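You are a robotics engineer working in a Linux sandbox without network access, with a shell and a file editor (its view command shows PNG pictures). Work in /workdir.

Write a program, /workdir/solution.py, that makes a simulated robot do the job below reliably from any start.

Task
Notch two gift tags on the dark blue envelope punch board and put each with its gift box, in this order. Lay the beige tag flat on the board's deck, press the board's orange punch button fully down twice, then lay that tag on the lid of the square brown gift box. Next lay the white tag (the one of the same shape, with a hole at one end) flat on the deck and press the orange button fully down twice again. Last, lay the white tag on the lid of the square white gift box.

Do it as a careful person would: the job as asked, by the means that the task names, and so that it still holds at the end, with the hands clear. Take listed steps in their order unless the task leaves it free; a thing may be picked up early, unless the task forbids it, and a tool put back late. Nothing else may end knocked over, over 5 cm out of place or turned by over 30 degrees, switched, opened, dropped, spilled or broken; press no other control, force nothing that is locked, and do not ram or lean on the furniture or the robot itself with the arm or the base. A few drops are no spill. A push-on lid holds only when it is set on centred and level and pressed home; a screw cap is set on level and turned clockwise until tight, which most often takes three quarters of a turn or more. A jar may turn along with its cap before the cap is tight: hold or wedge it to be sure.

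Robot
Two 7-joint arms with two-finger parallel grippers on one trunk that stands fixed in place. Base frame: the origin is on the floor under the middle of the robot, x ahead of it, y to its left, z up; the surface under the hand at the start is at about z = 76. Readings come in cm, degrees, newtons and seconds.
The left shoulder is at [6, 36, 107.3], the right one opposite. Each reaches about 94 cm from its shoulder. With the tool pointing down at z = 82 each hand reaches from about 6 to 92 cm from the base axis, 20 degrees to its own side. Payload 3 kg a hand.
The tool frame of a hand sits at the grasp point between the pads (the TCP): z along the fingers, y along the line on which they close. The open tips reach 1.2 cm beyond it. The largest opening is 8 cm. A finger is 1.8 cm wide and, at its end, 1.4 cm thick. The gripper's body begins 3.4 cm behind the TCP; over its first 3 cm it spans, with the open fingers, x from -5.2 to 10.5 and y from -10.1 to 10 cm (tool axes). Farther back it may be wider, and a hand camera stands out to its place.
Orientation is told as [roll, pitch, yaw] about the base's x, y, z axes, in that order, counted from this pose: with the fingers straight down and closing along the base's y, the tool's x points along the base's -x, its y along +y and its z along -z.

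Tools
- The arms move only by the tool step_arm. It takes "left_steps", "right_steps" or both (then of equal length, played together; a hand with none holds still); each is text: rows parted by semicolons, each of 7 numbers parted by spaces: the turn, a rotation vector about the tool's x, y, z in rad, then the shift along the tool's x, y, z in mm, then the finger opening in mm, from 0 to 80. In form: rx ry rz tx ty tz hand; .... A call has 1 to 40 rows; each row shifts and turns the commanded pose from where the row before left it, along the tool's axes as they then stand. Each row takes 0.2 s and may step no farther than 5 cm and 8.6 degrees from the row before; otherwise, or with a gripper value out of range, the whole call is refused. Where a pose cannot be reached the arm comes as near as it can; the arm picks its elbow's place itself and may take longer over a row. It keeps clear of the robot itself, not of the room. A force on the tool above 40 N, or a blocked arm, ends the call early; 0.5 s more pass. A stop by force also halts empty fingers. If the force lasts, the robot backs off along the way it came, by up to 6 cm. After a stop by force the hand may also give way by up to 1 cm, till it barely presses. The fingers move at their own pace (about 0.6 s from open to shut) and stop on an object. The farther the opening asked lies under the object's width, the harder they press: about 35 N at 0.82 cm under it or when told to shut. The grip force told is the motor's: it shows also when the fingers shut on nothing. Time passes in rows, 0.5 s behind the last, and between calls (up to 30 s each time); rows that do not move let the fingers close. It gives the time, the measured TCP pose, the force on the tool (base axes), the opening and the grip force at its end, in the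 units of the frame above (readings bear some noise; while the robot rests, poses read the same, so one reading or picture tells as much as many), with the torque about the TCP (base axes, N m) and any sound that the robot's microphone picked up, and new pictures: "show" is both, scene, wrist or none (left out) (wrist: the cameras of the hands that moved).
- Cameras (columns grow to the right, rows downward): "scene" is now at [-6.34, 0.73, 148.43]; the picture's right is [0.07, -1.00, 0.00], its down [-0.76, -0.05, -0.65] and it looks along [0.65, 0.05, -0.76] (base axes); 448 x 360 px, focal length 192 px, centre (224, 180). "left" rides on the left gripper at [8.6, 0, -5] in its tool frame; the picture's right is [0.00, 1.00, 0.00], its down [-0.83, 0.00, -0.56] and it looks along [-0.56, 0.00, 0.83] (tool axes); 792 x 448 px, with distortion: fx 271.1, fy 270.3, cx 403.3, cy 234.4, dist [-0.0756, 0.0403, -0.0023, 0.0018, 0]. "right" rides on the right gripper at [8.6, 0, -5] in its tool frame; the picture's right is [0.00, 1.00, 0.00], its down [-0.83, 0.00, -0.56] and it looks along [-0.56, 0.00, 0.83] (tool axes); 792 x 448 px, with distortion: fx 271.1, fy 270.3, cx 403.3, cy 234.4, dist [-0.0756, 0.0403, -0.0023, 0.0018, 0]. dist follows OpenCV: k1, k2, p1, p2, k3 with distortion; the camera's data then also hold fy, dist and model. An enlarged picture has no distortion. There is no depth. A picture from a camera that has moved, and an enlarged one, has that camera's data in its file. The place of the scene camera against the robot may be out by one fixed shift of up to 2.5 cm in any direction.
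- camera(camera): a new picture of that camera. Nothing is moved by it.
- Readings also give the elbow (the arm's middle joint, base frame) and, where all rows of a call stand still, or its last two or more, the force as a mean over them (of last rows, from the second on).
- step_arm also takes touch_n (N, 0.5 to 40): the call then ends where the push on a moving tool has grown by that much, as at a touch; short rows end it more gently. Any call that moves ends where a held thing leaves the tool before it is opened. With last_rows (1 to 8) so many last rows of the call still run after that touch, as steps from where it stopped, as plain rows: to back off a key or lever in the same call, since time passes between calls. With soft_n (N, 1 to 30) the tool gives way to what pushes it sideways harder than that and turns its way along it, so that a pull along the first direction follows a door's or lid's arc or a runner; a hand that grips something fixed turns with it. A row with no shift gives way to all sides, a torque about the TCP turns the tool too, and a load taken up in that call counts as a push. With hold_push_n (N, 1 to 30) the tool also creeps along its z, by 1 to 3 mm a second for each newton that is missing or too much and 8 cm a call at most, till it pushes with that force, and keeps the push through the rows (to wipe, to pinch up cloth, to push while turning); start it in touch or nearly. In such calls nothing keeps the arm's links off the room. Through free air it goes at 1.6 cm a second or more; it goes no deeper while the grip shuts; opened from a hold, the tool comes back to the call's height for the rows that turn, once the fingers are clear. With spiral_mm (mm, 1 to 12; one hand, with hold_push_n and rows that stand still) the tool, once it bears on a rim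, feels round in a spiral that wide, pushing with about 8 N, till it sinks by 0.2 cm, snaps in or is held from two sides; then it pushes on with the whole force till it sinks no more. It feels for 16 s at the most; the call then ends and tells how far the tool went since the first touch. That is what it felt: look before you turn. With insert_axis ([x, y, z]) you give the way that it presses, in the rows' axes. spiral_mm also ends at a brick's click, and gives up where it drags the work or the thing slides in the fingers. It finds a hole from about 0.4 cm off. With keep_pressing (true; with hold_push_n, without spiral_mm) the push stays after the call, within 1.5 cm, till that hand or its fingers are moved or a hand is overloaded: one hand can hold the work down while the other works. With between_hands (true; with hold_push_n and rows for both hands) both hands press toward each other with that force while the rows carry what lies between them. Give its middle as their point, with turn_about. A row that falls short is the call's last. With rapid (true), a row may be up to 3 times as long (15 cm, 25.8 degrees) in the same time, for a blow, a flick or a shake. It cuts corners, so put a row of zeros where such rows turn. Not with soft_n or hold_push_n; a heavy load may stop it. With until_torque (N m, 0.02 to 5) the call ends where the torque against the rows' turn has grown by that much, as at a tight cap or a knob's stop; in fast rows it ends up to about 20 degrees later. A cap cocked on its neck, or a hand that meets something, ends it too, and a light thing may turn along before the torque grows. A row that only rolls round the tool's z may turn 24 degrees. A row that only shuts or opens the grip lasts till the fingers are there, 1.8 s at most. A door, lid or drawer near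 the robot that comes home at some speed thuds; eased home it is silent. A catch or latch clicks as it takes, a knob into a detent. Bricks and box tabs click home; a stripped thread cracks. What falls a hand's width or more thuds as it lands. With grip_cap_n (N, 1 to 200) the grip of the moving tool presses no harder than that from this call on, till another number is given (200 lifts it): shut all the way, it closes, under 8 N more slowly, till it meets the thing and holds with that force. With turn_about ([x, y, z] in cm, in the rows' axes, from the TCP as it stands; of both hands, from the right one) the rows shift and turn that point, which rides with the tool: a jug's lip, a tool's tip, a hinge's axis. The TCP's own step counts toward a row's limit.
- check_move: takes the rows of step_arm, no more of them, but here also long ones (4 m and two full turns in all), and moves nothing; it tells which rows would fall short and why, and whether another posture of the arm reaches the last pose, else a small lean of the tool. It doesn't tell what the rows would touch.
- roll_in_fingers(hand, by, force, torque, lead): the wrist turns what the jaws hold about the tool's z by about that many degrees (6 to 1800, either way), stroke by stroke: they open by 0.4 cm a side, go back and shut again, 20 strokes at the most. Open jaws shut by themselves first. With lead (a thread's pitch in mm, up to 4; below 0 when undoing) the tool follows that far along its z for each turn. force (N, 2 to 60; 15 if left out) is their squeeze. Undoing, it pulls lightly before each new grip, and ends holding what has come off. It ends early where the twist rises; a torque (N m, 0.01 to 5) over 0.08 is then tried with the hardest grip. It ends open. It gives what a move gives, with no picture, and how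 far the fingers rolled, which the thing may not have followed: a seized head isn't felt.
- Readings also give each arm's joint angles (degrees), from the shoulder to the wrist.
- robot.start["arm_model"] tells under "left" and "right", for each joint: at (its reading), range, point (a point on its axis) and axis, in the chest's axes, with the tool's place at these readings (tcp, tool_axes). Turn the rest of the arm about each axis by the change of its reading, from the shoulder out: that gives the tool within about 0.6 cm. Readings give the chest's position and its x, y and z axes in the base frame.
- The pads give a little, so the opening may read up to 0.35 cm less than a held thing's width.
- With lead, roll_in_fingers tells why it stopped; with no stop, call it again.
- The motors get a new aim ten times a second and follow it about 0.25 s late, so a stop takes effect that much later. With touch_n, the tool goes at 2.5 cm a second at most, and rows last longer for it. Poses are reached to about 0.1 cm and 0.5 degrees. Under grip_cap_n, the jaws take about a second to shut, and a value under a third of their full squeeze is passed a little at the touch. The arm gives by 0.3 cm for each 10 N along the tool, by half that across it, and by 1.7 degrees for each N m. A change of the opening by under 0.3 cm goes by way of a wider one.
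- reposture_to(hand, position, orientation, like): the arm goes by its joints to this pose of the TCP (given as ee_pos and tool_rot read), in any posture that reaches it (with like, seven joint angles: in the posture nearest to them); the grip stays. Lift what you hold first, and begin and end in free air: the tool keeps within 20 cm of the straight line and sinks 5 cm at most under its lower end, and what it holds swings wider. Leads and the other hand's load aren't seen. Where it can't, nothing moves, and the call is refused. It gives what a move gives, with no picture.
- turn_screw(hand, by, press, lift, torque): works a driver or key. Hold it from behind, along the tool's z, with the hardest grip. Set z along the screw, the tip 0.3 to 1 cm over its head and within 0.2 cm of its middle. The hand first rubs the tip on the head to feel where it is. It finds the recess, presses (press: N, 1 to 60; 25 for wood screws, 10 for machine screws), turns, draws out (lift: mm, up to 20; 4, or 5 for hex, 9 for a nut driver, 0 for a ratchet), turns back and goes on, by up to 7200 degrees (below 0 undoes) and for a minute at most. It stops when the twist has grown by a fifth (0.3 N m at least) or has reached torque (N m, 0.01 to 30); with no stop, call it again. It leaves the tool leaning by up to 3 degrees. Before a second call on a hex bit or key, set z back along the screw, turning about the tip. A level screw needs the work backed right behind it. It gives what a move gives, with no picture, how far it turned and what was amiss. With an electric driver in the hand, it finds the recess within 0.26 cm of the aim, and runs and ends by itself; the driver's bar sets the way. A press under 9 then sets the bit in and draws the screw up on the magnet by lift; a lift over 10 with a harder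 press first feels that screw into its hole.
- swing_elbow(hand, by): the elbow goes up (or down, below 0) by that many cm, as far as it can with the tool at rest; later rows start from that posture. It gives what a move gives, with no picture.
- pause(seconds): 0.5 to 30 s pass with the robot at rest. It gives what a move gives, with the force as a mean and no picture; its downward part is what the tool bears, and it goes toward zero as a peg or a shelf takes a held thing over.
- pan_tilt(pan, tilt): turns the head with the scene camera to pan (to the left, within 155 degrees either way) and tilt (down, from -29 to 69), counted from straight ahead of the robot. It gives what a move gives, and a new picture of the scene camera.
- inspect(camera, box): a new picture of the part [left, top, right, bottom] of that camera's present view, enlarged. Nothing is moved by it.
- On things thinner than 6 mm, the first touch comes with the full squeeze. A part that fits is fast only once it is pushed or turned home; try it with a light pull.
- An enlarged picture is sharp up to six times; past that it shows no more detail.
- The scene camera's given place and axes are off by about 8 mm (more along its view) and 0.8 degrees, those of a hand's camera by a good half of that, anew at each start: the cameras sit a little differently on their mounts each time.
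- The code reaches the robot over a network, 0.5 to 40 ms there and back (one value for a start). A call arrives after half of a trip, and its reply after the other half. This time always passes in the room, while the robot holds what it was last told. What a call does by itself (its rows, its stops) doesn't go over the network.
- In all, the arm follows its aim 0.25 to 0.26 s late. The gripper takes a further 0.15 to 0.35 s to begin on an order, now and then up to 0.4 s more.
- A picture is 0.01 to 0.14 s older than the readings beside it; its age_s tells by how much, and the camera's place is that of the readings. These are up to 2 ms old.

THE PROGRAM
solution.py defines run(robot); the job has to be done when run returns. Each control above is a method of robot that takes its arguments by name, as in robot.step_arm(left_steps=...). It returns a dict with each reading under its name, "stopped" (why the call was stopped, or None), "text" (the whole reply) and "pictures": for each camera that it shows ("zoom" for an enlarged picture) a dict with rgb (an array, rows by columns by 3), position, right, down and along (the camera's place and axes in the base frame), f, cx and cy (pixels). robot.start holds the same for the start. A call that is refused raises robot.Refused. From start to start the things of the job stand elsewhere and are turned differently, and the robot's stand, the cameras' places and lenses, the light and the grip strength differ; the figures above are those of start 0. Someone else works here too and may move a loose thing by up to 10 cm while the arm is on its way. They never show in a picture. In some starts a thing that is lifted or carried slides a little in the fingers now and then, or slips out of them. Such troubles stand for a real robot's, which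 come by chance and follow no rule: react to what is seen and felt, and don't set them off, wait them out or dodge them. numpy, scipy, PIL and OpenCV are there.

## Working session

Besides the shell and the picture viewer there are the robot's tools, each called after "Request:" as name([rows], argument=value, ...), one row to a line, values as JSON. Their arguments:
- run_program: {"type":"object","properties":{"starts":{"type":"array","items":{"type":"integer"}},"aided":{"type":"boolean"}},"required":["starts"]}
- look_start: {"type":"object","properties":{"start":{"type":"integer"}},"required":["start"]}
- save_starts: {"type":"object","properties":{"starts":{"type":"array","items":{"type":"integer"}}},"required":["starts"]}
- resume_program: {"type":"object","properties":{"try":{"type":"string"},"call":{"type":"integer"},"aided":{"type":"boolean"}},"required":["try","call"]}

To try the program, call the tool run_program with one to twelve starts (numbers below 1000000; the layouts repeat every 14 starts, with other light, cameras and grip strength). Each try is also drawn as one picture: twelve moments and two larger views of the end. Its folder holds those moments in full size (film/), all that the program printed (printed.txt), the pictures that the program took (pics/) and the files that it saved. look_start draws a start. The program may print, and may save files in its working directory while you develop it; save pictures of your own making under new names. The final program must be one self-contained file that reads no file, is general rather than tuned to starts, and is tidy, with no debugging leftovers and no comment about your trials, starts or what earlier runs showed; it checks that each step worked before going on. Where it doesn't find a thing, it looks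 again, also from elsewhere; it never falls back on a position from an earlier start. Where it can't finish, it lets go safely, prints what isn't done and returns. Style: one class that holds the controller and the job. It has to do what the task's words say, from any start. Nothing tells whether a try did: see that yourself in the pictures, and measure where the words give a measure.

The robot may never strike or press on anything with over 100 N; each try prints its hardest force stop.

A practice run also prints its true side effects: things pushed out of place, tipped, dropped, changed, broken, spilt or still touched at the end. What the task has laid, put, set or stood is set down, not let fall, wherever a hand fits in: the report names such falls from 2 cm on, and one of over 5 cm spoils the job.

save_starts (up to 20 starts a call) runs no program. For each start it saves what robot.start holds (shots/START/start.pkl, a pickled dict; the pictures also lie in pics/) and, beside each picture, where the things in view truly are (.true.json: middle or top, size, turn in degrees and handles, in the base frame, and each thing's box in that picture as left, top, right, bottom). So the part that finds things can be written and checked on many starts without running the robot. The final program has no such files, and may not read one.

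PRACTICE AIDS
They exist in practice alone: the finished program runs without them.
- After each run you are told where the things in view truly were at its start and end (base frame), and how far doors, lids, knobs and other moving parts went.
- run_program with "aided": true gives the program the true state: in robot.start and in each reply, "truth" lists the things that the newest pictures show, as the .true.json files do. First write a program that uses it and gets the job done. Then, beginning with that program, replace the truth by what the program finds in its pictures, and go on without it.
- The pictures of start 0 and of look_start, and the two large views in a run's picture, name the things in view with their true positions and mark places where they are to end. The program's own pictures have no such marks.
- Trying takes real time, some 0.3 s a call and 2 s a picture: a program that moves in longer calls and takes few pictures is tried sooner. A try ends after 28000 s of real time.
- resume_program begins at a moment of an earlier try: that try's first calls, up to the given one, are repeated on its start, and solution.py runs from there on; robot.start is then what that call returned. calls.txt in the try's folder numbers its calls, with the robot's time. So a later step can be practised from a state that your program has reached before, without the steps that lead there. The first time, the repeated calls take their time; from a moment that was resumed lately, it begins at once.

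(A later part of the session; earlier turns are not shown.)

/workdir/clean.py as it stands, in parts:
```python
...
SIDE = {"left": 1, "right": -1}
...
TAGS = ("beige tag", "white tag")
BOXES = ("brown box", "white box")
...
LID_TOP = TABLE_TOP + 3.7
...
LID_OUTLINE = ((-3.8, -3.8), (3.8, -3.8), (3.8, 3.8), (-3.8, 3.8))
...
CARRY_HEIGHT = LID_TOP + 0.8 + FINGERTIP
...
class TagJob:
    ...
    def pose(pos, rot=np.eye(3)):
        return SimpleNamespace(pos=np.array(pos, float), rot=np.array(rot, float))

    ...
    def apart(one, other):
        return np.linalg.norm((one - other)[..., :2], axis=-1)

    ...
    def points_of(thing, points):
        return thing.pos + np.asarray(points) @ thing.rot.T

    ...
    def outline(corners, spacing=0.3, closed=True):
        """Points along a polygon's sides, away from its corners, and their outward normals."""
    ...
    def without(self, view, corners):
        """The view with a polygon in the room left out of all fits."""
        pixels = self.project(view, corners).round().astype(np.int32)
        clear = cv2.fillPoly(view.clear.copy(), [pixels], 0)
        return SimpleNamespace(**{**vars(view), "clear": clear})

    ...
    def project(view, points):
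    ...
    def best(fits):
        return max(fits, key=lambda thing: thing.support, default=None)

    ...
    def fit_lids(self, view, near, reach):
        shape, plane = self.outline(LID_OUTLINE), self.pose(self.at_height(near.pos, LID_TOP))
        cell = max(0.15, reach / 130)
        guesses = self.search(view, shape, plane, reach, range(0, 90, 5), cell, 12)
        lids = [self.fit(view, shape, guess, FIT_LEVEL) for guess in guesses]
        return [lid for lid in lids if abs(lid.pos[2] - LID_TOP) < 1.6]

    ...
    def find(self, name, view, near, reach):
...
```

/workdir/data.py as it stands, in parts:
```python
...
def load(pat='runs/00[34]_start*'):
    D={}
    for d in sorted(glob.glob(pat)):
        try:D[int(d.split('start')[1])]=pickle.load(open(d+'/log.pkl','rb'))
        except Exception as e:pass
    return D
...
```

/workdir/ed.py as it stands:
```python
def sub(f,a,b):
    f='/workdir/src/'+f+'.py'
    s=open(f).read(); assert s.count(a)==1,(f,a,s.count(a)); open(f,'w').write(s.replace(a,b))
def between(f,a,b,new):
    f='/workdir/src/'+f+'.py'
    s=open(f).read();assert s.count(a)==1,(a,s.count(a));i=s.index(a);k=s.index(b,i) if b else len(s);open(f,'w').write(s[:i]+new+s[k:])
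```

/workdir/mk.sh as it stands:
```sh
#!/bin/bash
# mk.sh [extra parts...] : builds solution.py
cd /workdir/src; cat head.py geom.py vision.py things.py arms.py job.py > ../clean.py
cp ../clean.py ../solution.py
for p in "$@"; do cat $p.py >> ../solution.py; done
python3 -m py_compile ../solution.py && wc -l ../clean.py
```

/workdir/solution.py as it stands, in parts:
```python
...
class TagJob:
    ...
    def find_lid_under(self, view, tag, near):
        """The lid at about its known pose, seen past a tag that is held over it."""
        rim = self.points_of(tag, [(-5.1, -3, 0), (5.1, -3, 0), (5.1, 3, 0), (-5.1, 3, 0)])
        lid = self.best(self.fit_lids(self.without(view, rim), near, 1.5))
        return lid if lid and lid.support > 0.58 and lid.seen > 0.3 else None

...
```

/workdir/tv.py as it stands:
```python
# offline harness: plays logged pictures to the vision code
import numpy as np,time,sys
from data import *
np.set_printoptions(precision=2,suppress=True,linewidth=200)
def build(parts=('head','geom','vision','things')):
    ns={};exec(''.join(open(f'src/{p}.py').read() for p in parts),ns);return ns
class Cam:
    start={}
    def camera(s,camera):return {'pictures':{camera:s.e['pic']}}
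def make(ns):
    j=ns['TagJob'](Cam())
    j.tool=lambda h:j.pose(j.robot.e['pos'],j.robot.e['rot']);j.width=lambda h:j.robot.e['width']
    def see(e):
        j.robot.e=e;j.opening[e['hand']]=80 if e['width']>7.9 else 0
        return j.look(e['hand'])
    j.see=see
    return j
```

```bash
cd /workdir && ls runs/020_start1007/pics | head -6; for s in runs/019_start10* runs/020_start10*; do echo -n "$s $(ls $s/pics/*.png | wc -l) pics; "; done; echo; cat runs/020_start1007/pics/$(ls runs/020_start1007/pics | grep json | sed -n 8p) | head -c 700; echo; cat show.py
```

```text
000_left.json
000_left.png
000_right.json
000_right.png
000_scene.json
000_scene.png
runs/019_start1000 37 pics; runs/019_start1001 33 pics; runs/019_start1002 33 pics; runs/019_start1003 36 pics; runs/019_start1004 36 pics; runs/019_start1005 37 pics; runs/019_start1006 33 pics; runs/020_start1007 52 pics; runs/020_start1008 46 pics; runs/020_start1009 33 pics; runs/020_start1010 35 pics; runs/020_start1011 44 pics; runs/020_start1012 33 pics; runs/020_start1013 55 pics; 
{"position": [35.16, -46.11, 109.0], "right": [-0.9406, 0.3394, 0.0026], "down": [0.2821, 0.7775, 0.562], "along": [0.1887, 0.5294, -0.8271], "f": 271.1, "cx": 403.3, "cy": 234.4, "fy": 270.3, "dist": [-0.0756, 0.0403, -0.0023, 0.0018, 0], "model": "radial", "age_s": 0.024}
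# show.py run idx... : logged pictures with true tag outlines
from tv import *
L=pickle.load(open(f'runs/{sys.argv[1]}/log.pkl','rb'))
ims=[np.clip(L[int(i)]['pic']['rgb'][::-1,::-1]*1.3,0,255).astype(np.uint8) for i in sys.argv[2:]]
sheet(ims,2,'v/a.png',sys.argv[2:])
```

```bash
cd /workdir && cat > sheetrun.py <<'E'
# sheetrun.py RUN first last out : contact sheet of a run's own pictures (rotated upright), with hand place
import sys,glob,json,os,cv2,numpy as np
run,first,last,out=sys.argv[1],int(sys.argv[2]),int(sys.argv[3]),sys.argv[4]
fs=sorted(f for f in glob.glob(f'runs/{run}/pics/*.png') if not os.path.basename(f).startswith('000'))[first:last]
ims=[]
for k,f in enumerate(fs):
    im=cv2.imread(f)[::-1,::-1]
    im=np.clip(im[20:420,146:646]*1.3,0,255).astype(np.uint8)
    im=cv2.resize(im,(250,200),interpolation=cv2.INTER_AREA)
    p=json.load(open(f[:-3]+'json'))['position']
    cv2.putText(im,f"{first+k} {os.path.basename(f)[:5]} {p[0]:.0f},{p[1]:.0f},{p[2]:.0f}",(3,12),0,0.42,(0,255,255),1)
    ims.append(im)
while len(ims)%6: ims.append(np.zeros_like(ims[0]))
cv2.imwrite(out,np.vstack([np.hstack(ims[i:i+6]) for i in range(0,len(ims),6)]))
E
python sheetrun.py 020_start1007 10 60 v/u1007.png; python sheetrun.py 020_start1013 10 60 v/u1013.png; python sheetrun.py 020_start1008 10 60 v/u1008.png; python sheetrun.py 020_start1011 10 60 v/u1011.png
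```

```text
(no output)
```

View /workdir/v/u1007.png

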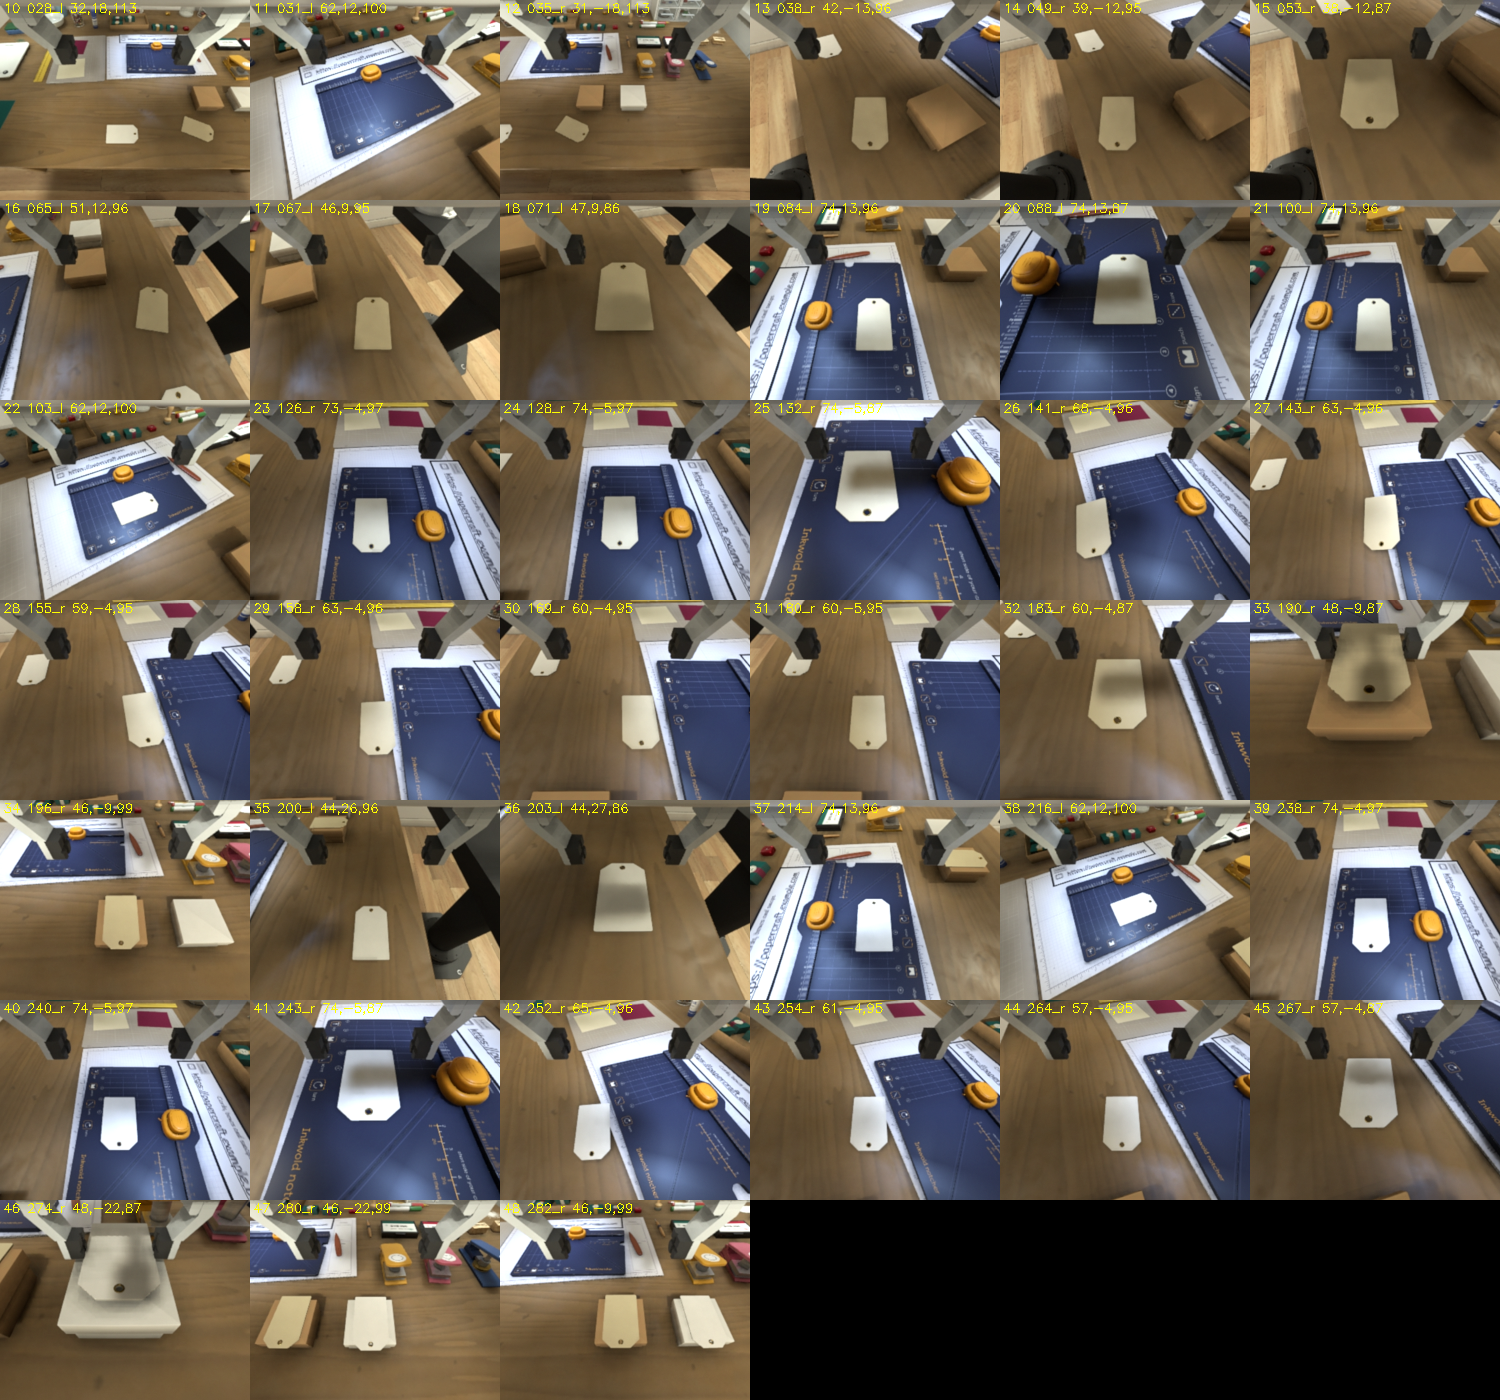

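View /workdir/v/u1013.png

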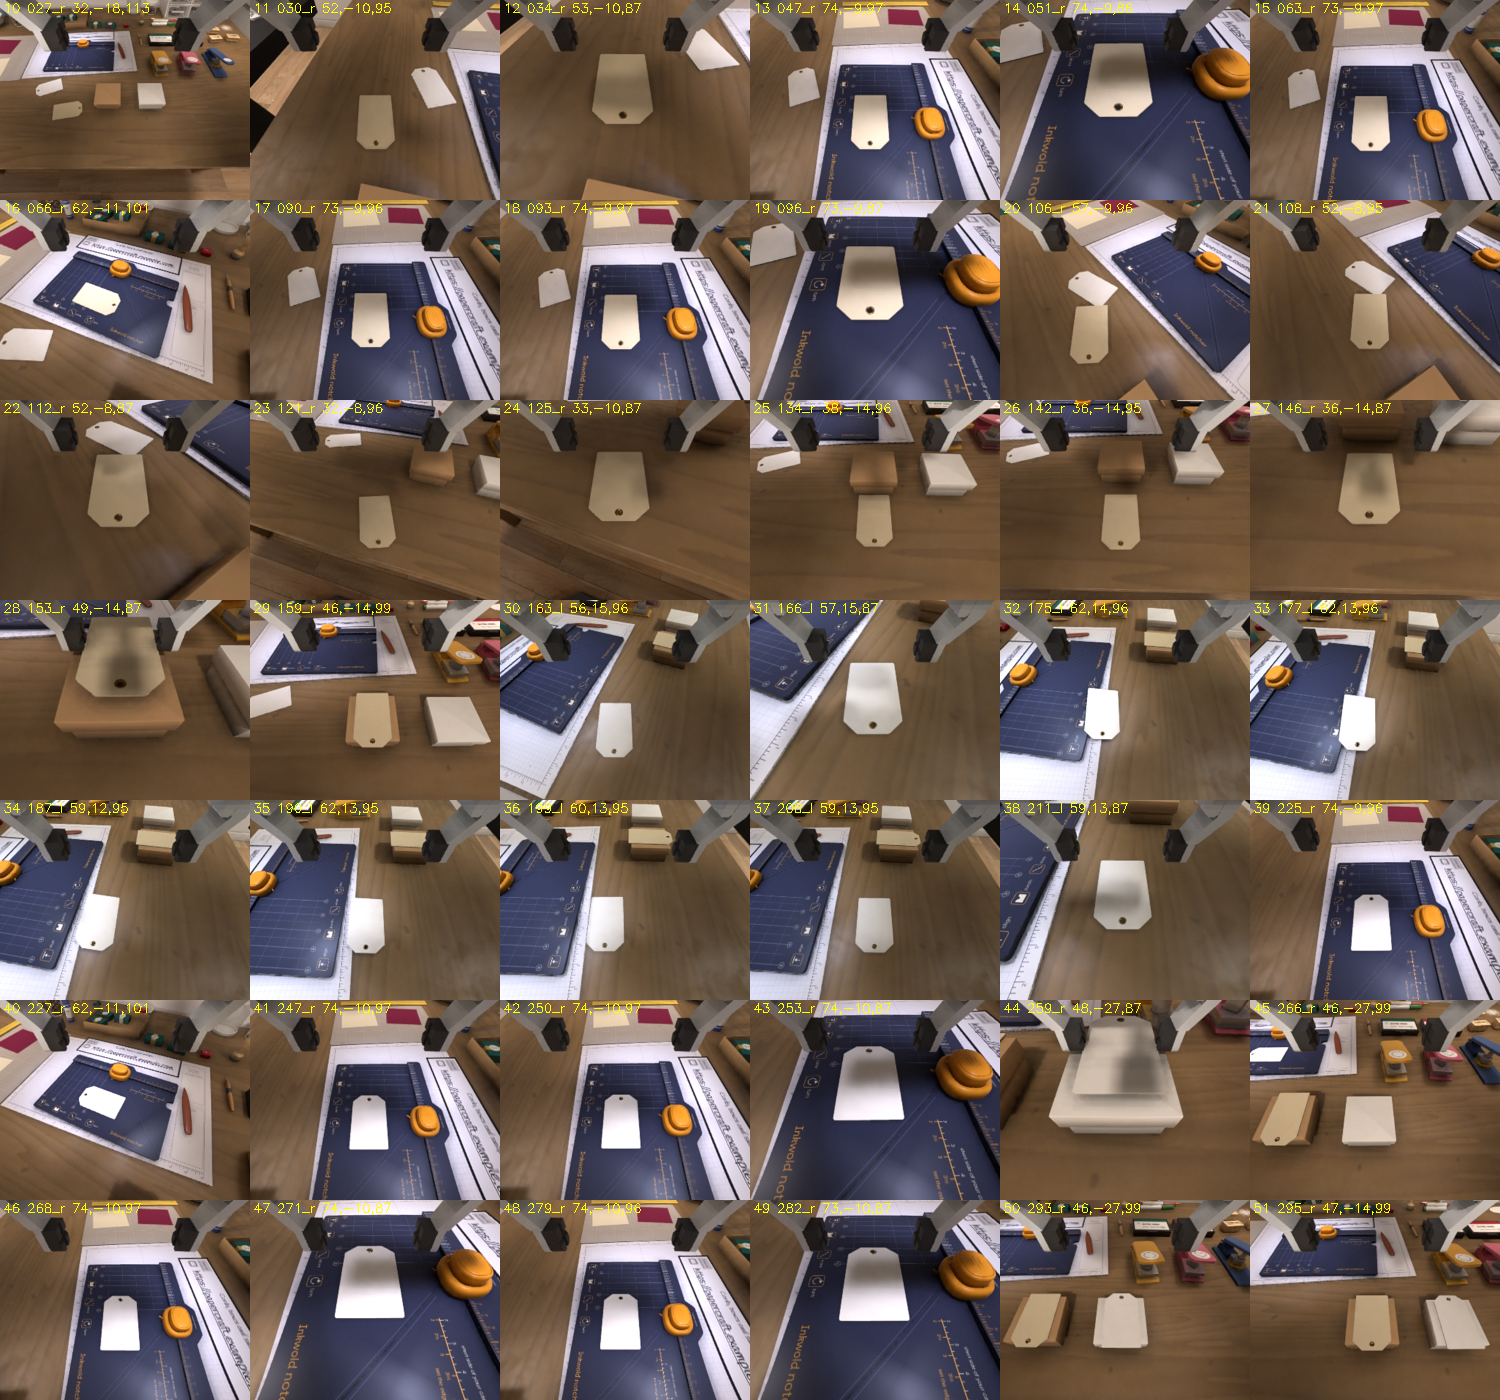

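```bash
cd /workdir && python - <<'E'
import cv2,numpy as np
a=cv2.imread('v/u1008.png');b=cv2.imread('v/u1011.png')
im=np.vstack([a,np.full((12,a.shape[1],3),255,np.uint8),b])
print(im.shape)
cv2.imwrite('v/u2.png',cv2.resize(im,None,fx=0.75,fy=0.75,interpolation=cv2.INTER_AREA))
E
```

```text
(2412, 1500, 3)
```

View /workdir/v/u2.png

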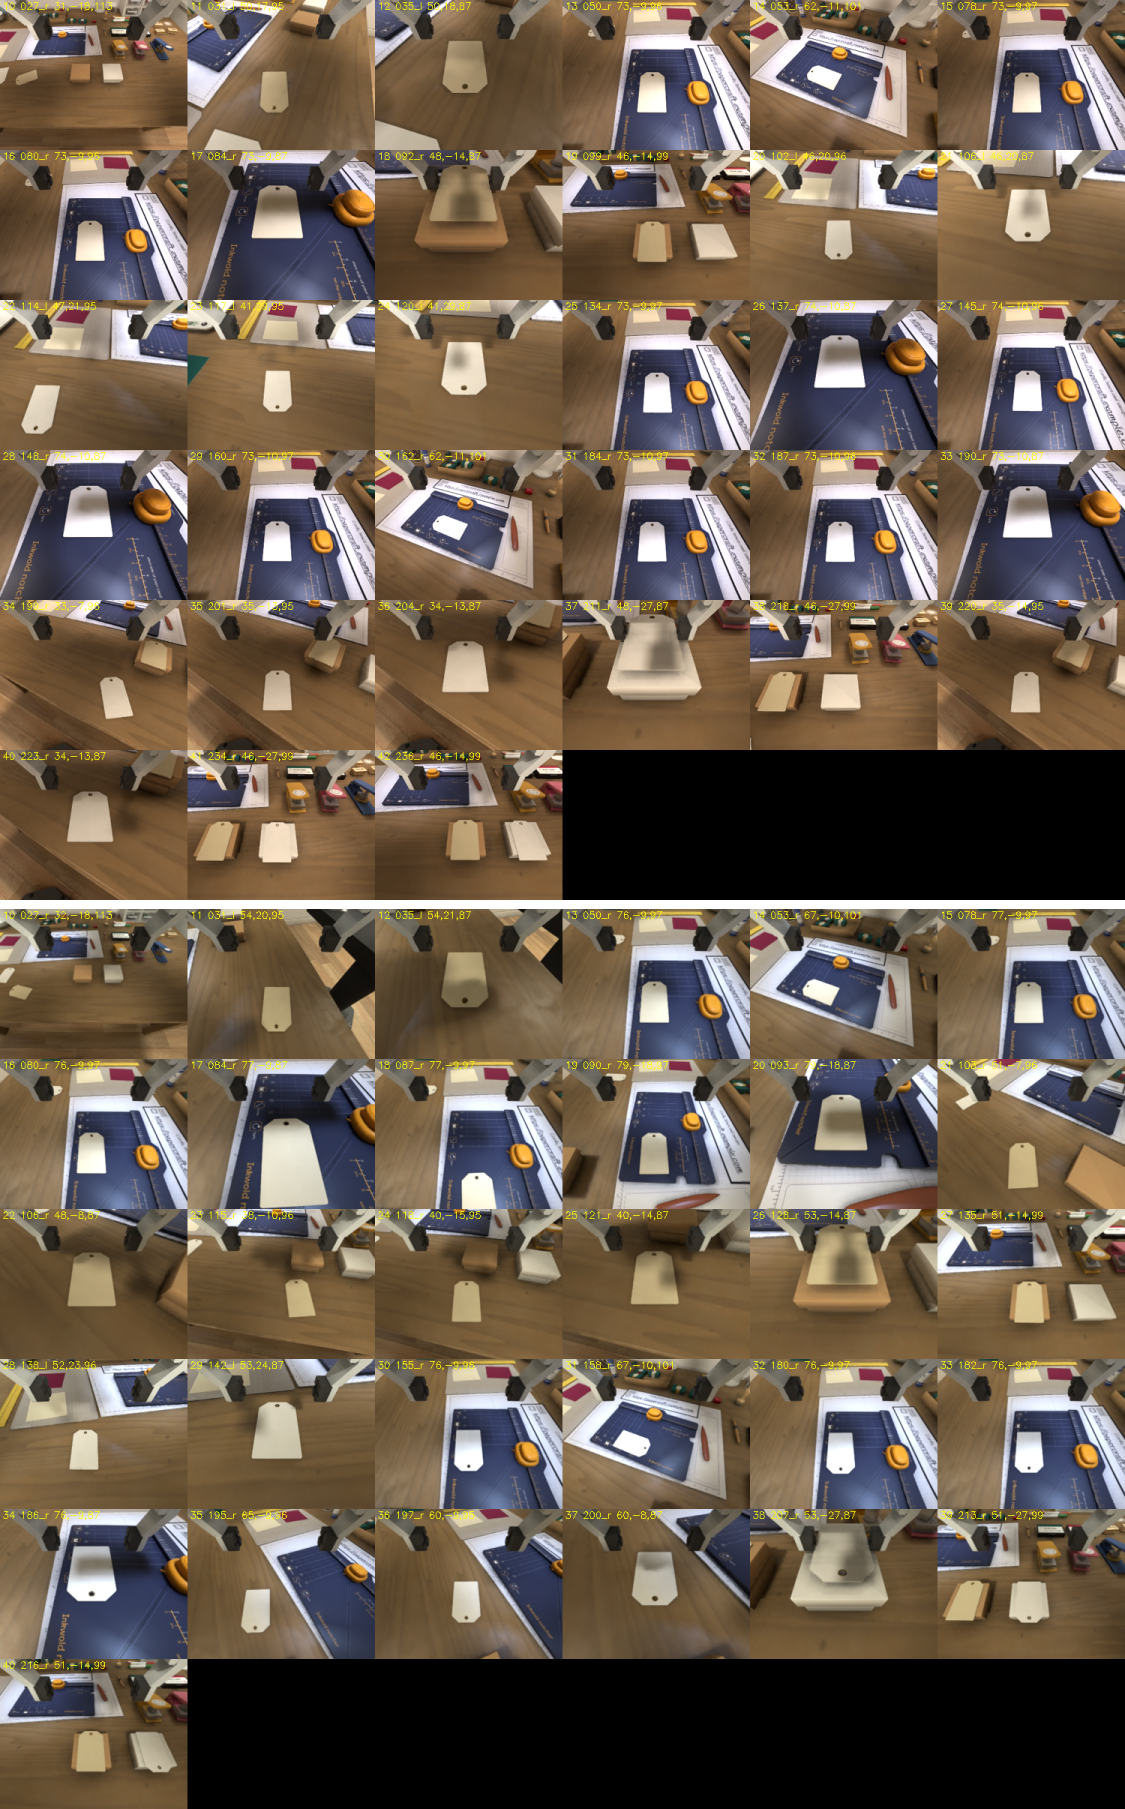

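```bash
cd /workdir && cat t27.py; cat tv.py | head -60
```

```text
from tv import *
import glob
ns=build(('head','geom','vision','things','arms','job'));j=make(ns);globals().update({k:v for k,v in ns.items() if k.isupper()})
R=[];W=[]
for f in sorted(glob.glob('runs/01[5-9]*/log.pkl')):
    for i,e in enumerate(pickle.load(open(f,'rb'))):
        if not 5<e['width']<5.8: continue
        j.camera_errors={h:[e["cal"].get(h,np.zeros(3))]*9 for h in ("left","right")};j.known=e['known'];v=j.see(e)
        box=min(BOXES,key=lambda b:j.apart(j.known[b].pos,e['pos']));tag=min((j.known[n] for n in TAGS),key=lambda t:np.linalg.norm(t.pos-e['pos']))
        rim = j.points_of(tag, [(-5.1, -3, 0), (5.1, -3, 0), (5.1, 3, 0), (-5.1, 3, 0)]);w=j.without(v,rim)
        lid=j.best(j.fit_lids(w,j.known[box],1.5))
        r=(lid.support,lid.seen,j.apart(lid.pos,j.known[box].pos)) if lid else (0,0,0);R.append(r)
        if r[0]<0.69: print(f[5:18],i,box,np.array(r))
        for d in ((3,0,0),(0,-3,0),(-2,2.5,0),(0,-9,0)):
            near=j.pose(j.known[box].pos+d);lid=j.best(j.fit_lids(w,near,1.5))
            W.append(lid.support if lid and lid.seen>0.3 and j.apart(lid.pos,near.pos)<1 else 0)
R=np.array(R);print(len(R),R.min(0),R.max(0),'wrong',np.sort(W)[-8:])
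# offline harness: plays logged pictures to the vision code
import numpy as np,time,sys
from data import *
np.set_printoptions(precision=2,suppress=True,linewidth=200)
def build(parts=('head','geom','vision','things')):
    ns={};exec(''.join(open(f'src/{p}.py').read() for p in parts),ns);return ns
class Cam:
    start={}
    def camera(s,camera):return {'pictures':{camera:s.e['pic']}}
def make(ns):
    j=ns['TagJob'](Cam())
    j.tool=lambda h:j.pose(j.robot.e['pos'],j.robot.e['rot']);j.width=lambda h:j.robot.e['width']
    def see(e):
        j.robot.e=e;j.opening[e['hand']]=80 if e['width']>7.9 else 0
        return j.look(e['hand'])
    j.see=see
    return j
```

```bash
cd /workdir && cat > t28.py <<'E'
# lid sightings of unaided runs, rebuilt from their pictures
from tv import *
import glob,json,os,cv2
ns=build(('head','geom','vision','things','arms','job'));j=make(ns);globals().update({k:v for k,v in ns.items() if k.isupper()})
def entry(f,width):
    p=json.load(open(f[:-3]+'json'));p['rgb']=cv2.imread(f)[...,::-1].copy()
    A=np.array([p['right'],p['down'],p['along']]).T; T=np.array([[0,1,0],[-.83,0,-.56],[-.56,0,.83]]).T
    R=ns['Rotation'].from_matrix(A@np.linalg.inv(T)).as_matrix()
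    return dict(pic=p,hand='right' if 'right' in f else 'left',rot=R,pos=np.array(p['position'])-R@[8.6,0,-5],width=width)
for run in sorted(glob.glob('runs/019_*')+glob.glob('runs/02*')):
    fs=sorted(f for f in glob.glob(f'{run}/pics/*right.png') if not os.path.basename(f).startswith('000'))
    j.camera_errors={h:[] for h in SIDE}
    for f in fs[:6]: j.see(entry(f,8.0))
    out=[]
    for f in fs:
        e=entry(f,5.3)
        if abs(e['pos'][2]-CARRY_HEIGHT)<0.5 and abs(e['rot'][1,0])<0.1 and e['pos'][1]<-6 and e['pos'][0]>50:
            v=j.see(e);tag=j.pose(e['pos']-[0,0,1.03]);near=j.pose([e['pos'][0]-2,e['pos'][1],LID_TOP])
            rim = j.points_of(tag, [(-5.1, -3, 0), (5.1, -3, 0), (5.1, 3, 0), (-5.1, 3, 0)])
            lid=j.best(j.fit_lids(j.without(v,rim),near,1.5))
            out.append(f"{os.path.basename(f)[:3]} y{e['pos'][1]:.0f} "+(f"sup {lid.support:.2f} seen {lid.seen:.2f} off {np.round(lid.pos-near.pos,1)}" if lid else 'none'))
    print(run[5:],' | '.join(out))
E
python t28.py
```

```text
019_start1000 089 y-14 sup 0.72 seen 0.52 off [ 1.1 -0.  -0.1] | 155 y-27 sup 0.82 seen 0.62 off [-0.   0.1 -0.1]
019_start1001 088 y-14 sup 0.73 seen 0.63 off [-0.1  0.  -0.1] | 152 y-27 sup 0.80 seen 0.65 off [-0.2  0.  -0.1]
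019_start1002 093 y-14 sup 0.75 seen 0.52 off [-0.4  0.1 -0.2] | 157 y-27 sup 0.85 seen 0.65 off [-0.3 -0.  -0.1]
019_start1003 105 y-14 sup 0.69 seen 0.67 off [-0.3  0.  -0.1] | 169 y-27 sup 0.76 seen 0.50 off [-0.2  0.2 -0. ]
019_start1004 112 y-14 sup 0.78 seen 0.61 off [-0.1 -0.  -0. ] | 177 y-27 sup 0.84 seen 0.61 off [-0.1  0.1 -0. ]
019_start1005 096 y-14 sup 0.78 seen 0.50 off [-0.2  0.2 -0.1] | 176 y-27 sup 0.85 seen 0.57 off [-0.1  0.1 -0.1]
019_start1006 091 y-14 sup 0.69 seen 0.48 off [ 0.   0.1 -0.1] | 154 y-27 sup 0.85 seen 0.63 off [-0.1  0.  -0. ]
020_start1007 190 y-9 sup 0.72 seen 0.65 off [-0.3 -0.  -0.1] | 274 y-22 sup 0.87 seen 0.65 off [-0.2 -0.  -0.1]
020_start1008 092 y-14 sup 0.64 seen 0.52 off [-0.4  0.2 -0.1] | 211 y-27 sup 0.72 seen 0.41 off [ 1.  -0.2 -0.1]
020_start1009 090 y-14 sup 0.68 seen 0.56 off [-0.3  0.  -0.1] | 153 y-27 sup 0.77 seen 0.48 off [ 0.1  0.1 -0.1]
020_start1010 099 y-9 sup 0.70 seen 0.52 off [-0.5  0.1 -0.1] | 163 y-22 sup 0.81 seen 0.52 off [-0.5  0.1 -0.1]
020_start1011 128 y-14 sup 0.73 seen 0.63 off [-0.1 -0.  -0.1] | 207 y-27 sup 0.70 seen 0.48 off [-0.   0.2 -0.1]
020_start1012 091 y-14 sup 0.71 seen 0.50 off [-0.2 -0.1 -0. ] | 155 y-27 sup 0.77 seen 0.50 off [-0.3 -0.3 -0. ]
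020_start1013 153 y-14 sup 0.67 seen 0.50 off [-0.2  0.1 -0.1] | 259 y-27 sup 0.66 seen 0.45 off [ 0.9  0.2 -0. ]
```

```bash
cd /workdir && cat > t29.py <<'E'
exec(open('t28.py').read().split('for run in')[0])
for run in sorted(glob.glob('runs/019_*')+glob.glob('runs/02*')):
    fs=sorted(f for f in glob.glob(f'{run}/pics/*right.png') if not os.path.basename(f).startswith('000'))
    j.camera_errors={h:[] for h in SIDE}
    out=[]
    for f in fs[:8]:
        e=entry(f,8.0);v=j.see(e)
        if 90<e['pos'][2]<95.5 and e['pos'][1]<-6 and abs(e['rot'][1,0])<0.1:
            near=j.pose(e['pos']-[0,0,14])
            for b in BOXES:
                l=j.find(b,v,near,14.0)
                if l and j.apart(l[0].pos,near.pos)<3: out.append(f"{b[0]} {np.round(l[0].pos,1)} sup {l[0].support:.2f}"+(f" next {np.round(l[1].pos,1)} {l[1].support:.2f}" if len(l)>1 and np.linalg.norm(l[1].pos-l[0].pos)>0.3 else ''))
    print(run[5:],' | '.join(out))
E
python t29.py
```

```text
019_start1000 b [ 54.8 -13.9  79.7] sup 0.96 | w [ 54.6 -27.   79.9] sup 0.94
019_start1001 b [ 49.8 -14.   79.8] sup 0.96 | w [ 49.7 -27.1  79.9] sup 0.94
019_start1002 b [ 55.1 -13.9  79.8] sup 0.95 | w [ 54.9 -27.   79.9] sup 0.92
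019_start1003 b [ 54.8 -14.1  79.8] sup 0.95 | w [ 54.7 -27.1  80. ] sup 0.95
019_start1004 b [ 59.8 -14.1  79.9] sup 0.93 | w [ 59.7 -27.1  80. ] sup 0.92
019_start1005 b [ 59.8 -14.2  79.8] sup 0.96 | w [ 59.8 -27.2  79.9] sup 0.96
019_start1006 b [ 49.6 -14.   79.8] sup 0.93 | w [ 49.6 -27.   79.9] sup 0.92
020_start1007 b [55.  -9.  79.8] sup 0.95 | w [ 54.9 -22.1  80. ] sup 0.92
020_start1008 b [ 54.8 -13.9  79.8] sup 0.95 | w [ 54.7 -26.9  79.9] sup 0.93
020_start1009 b [ 49.8 -14.1  79.7] sup 0.96 | w [ 49.7 -27.1  79.9] sup 0.95
020_start1010 b [60.  -9.  79.9] sup 0.95 | w [ 59.9 -22.1  79.9] sup 0.94
020_start1011 b [ 59.8 -14.   79.8] sup 0.95 | w [ 59.6 -27.   80. ] sup 0.91
020_start1012 b [ 49.9 -13.9  79.8] sup 0.95 | w [ 49.9 -27.   79.9] sup 0.95
020_start1013 b [ 55.  -14.   79.8] sup 0.96 | w [ 54.9 -27.   80. ] sup 0.92
```

```bash
cd /workdir && cat > t30.py <<'E'
exec(open('t28.py').read().split('for run in')[0])
ims=[]
for run,idx in (('019_start1000','089'),('020_start1008','211'),('020_start1013','259'),('020_start1012','155')):
    fs=sorted(f for f in glob.glob(f'runs/{run}/pics/*right.png') if not os.path.basename(f).startswith('000'))
    j.camera_errors={h:[] for h in SIDE}
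    for f in fs[:6]: j.see(entry(f,8.0))
    e=entry(f'runs/{run}/pics/{idx}_right.png',5.3);v=j.see(e)
    tag=j.pose(e['pos']-[0,0,1.03]);near=j.pose([e['pos'][0]-2,e['pos'][1],LID_TOP])
    rim = j.points_of(tag, [(-5.1, -3, 0), (5.1, -3, 0), (5.1, 3, 0), (-5.1, 3, 0)])
    w=j.without(v,rim);lids=sorted(j.fit_lids(w,near,1.5),key=lambda l:-l.support)
    print(run,e['pos'],[(l.pos.round(1).tolist(),round(l.support,2)) for l in lids[:4]])
    im=(e['pic']['rgb']*(0.6+0.5*w.clear[...,None])).clip(0,255).astype(np.uint8)
    for p in j.project(v,j.points_of(lids[0],j.outline(LID_OUTLINE)[0])): cv2.circle(im,tuple(p.round().astype(int).tolist()),1,(255,0,0),-1)
    ims.append(im[::-1,::-1][20:380,146:646,::-1])
cv2.imwrite('v/a.png',np.vstack([np.hstack(ims[:2]),np.hstack(ims[2:])]))
E
python t30.py
```

```text
019_start1000 [ 56.83 -13.94  81.97] [([55.9, -14.0, 79.6], np.float64(0.72)), ([54.7, -14.0, 79.6], np.float64(0.7))]
020_start1008 [ 56.73 -26.74  81.73] [([55.7, -27.0, 79.6], np.float64(0.72)), ([54.5, -27.0, 79.6], np.float64(0.7)), ([55.8, -24.9, 79.7], np.float64(0.48)), ([54.1, -25.0, 79.5], np.float64(0.23))]
020_start1013 [ 56.75 -27.2   81.62] [([55.7, -27.0, 79.7], np.float64(0.66)), ([54.8, -27.0, 79.7], np.float64(0.56)), ([53.8, -25.7, 80.0], np.float64(0.21))]
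020_start1012 [ 51.96 -26.68  81.52] [([49.6, -26.9, 79.7], np.float64(0.77)), ([50.8, -26.9, 79.7], np.float64(0.56)), ([49.6, -25.1, 79.8], np.float64(0.56)), ([50.7, -25.0, 79.7], np.float64(0.4))]
```

View /workdir/v/a.png

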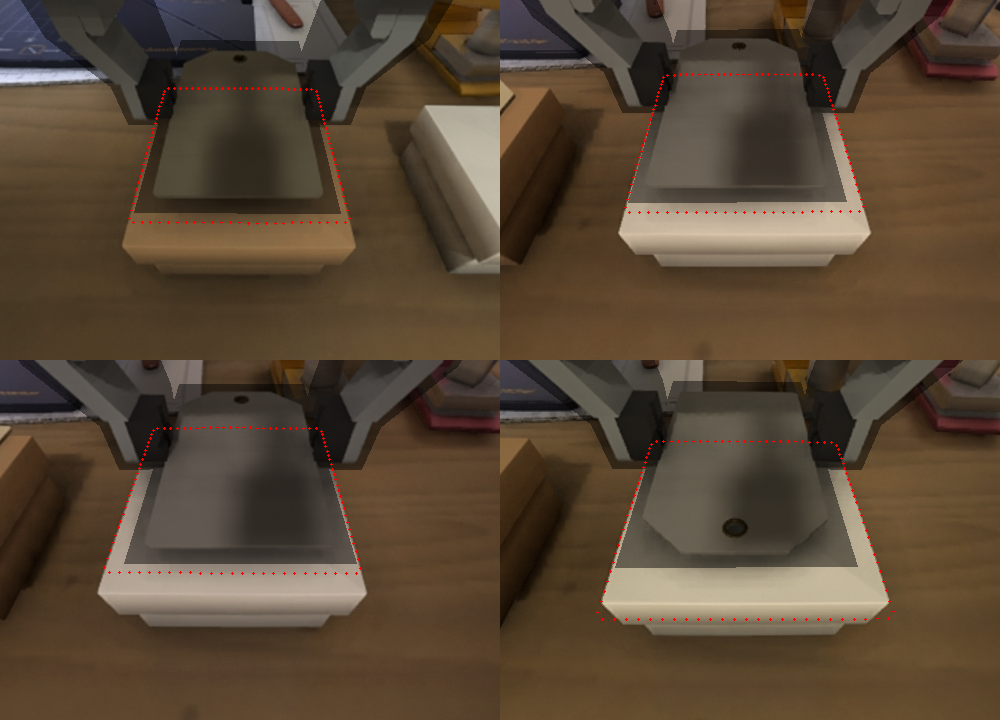

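```bash
cd /workdir && cat > t31.py <<'E'
exec(open('t28.py').read().split('for run in')[0])
cases=[]
for f in sorted(glob.glob('runs/01[5-8]*/log.pkl')):
    for i,e in enumerate(pickle.load(open(f,'rb'))):
        if not 5<e['width']<5.8: continue
        j.camera_errors={h:[e["cal"].get(h,np.zeros(3))]*9 for h in ("left","right")};j.known=e['known'];v=j.see(e)
        box=min(BOXES,key=lambda b:j.apart(j.known[b].pos,e['pos']));tag=min((j.known[n] for n in TAGS),key=lambda t:np.linalg.norm(t.pos-e['pos']))
        cases.append((f[5:18]+f' {i}',v,tag,j.known[box]))
for run in sorted(glob.glob('runs/019_*')+glob.glob('runs/020*')):
    fs=sorted(f for f in glob.glob(f'{run}/pics/*right.png') if not os.path.basename(f).startswith('000'))
    j.camera_errors={h:[] for h in SIDE}
    for f in fs[:6]: j.see(entry(f,8.0))
    for f in fs:
        e=entry(f,5.3)
        if abs(e['pos'][2]-CARRY_HEIGHT)<0.5 and abs(e['rot'][1,0])<0.1 and e['pos'][1]<-6 and e['pos'][0]>50:
            cases.append((run[5:]+os.path.basename(f)[:3],j.see(e),j.pose(e['pos']-[0,0,1.03]),j.pose([e['pos'][0]-2,e['pos'][1],LID_TOP])))
out=[]
for name,v,tag,box in cases:
    rim = j.points_of(tag, [(-5.1, -3, 0), (5.1, -3, 0), (5.1, 3, 0), (-5.1, 3, 0)]);w=j.without(v,rim);row=[]
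    for d in ((0,0,0),(2,0,0),(-2,0,0),(3,0,0),(-3,0,0),(0,2,0),(0,-3,0),(-2,2.5,0),(0,-9,0),(6,0,0),(-6,0,0)):
        near=j.pose(box.pos+d,box.rot)
        row.append([(l.support,l.seen,j.apart(l.pos,near.pos)) for l in j.fit_lids(w,near,1.5)])
    out.append((name,row))
pickle.dump(out,open('sight.pkl','wb'));print(len(out))
E
python t31.py; cat > t32.py <<'E'
import pickle,numpy as np
D=pickle.load(open('sight.pkl','rb'))
def old(L):
    l=max(L,default=None); return bool(l) and l[0]>.58 and l[1]>.3 and l[2]<1
def ev(th,s=.3):
    def f(L):
        l=max(L,key=lambda l:l[0]*l[1],default=None); return bool(l) and l[0]>th and l[1]>s and l[2]<1
    return f
for n,f in (('old',old),('ev.58',ev(.58)),('ev.5',ev(.5)),('ev.5/.4',ev(.5,.4)),('ev.55/.4',ev(.55,.4))):
    A=np.array([[f(L) for L in row] for _,row in D]);print(n,A.sum(0))
B=np.array([max(row[0],key=lambda l:l[0]*l[1]) for _,row in D]);print(np.sort(B[:,0])[:6].round(2),np.sort(B[:,1])[:6].round(2),np.sort(B[:,2])[-6:].round(2))
E
python t32.py
```

```text
87
old [82 18  0  0  0  0  0  0  1  0  0]
ev.58 [86 18  0  0  0  0  0  0  1  0  0]
ev.5 [87 21  0  0  0 19 21  0  4  0  0]
ev.5/.4 [85 21  0  0  0 19 21  0  4  0  0]
ev.55/.4 [85 19  0  0  0  5  2  0  2  0  0]
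[0.56 0.62 0.63 0.63 0.63 0.64] [0.37 0.38 0.42 0.45 0.48 0.48] [0.48 0.5  0.54 0.82 0.95 0.97]
```

```bash
cd /workdir && cp solution.py solution_v14of14.py && python - <<'E'
from ed import *
sub('things','''        lid = self.best(self.fit_lids(self.without(view, rim), near, 1.5))
''','''        lids = self.fit_lids(self.without(view, rim), near, 1.5)
        lid = max(lids, key=lambda lid: lid.support * lid.seen, default=None)
''')
E
./mk.sh && diff solution_v14of14.py solution.py; python -c "import ast;ast.parse(open('solution.py').read())"; awk 'length>100' solution.py | wc -l
```

```text
1103 ../clean.py
475c475,476
<         lid = self.best(self.fit_lids(self.without(view, rim), near, 1.5))
---
>         lids = self.fit_lids(self.without(view, rim), near, 1.5)
>         lid = max(lids, key=lambda lid: lid.support * lid.seen, default=None)
0
```

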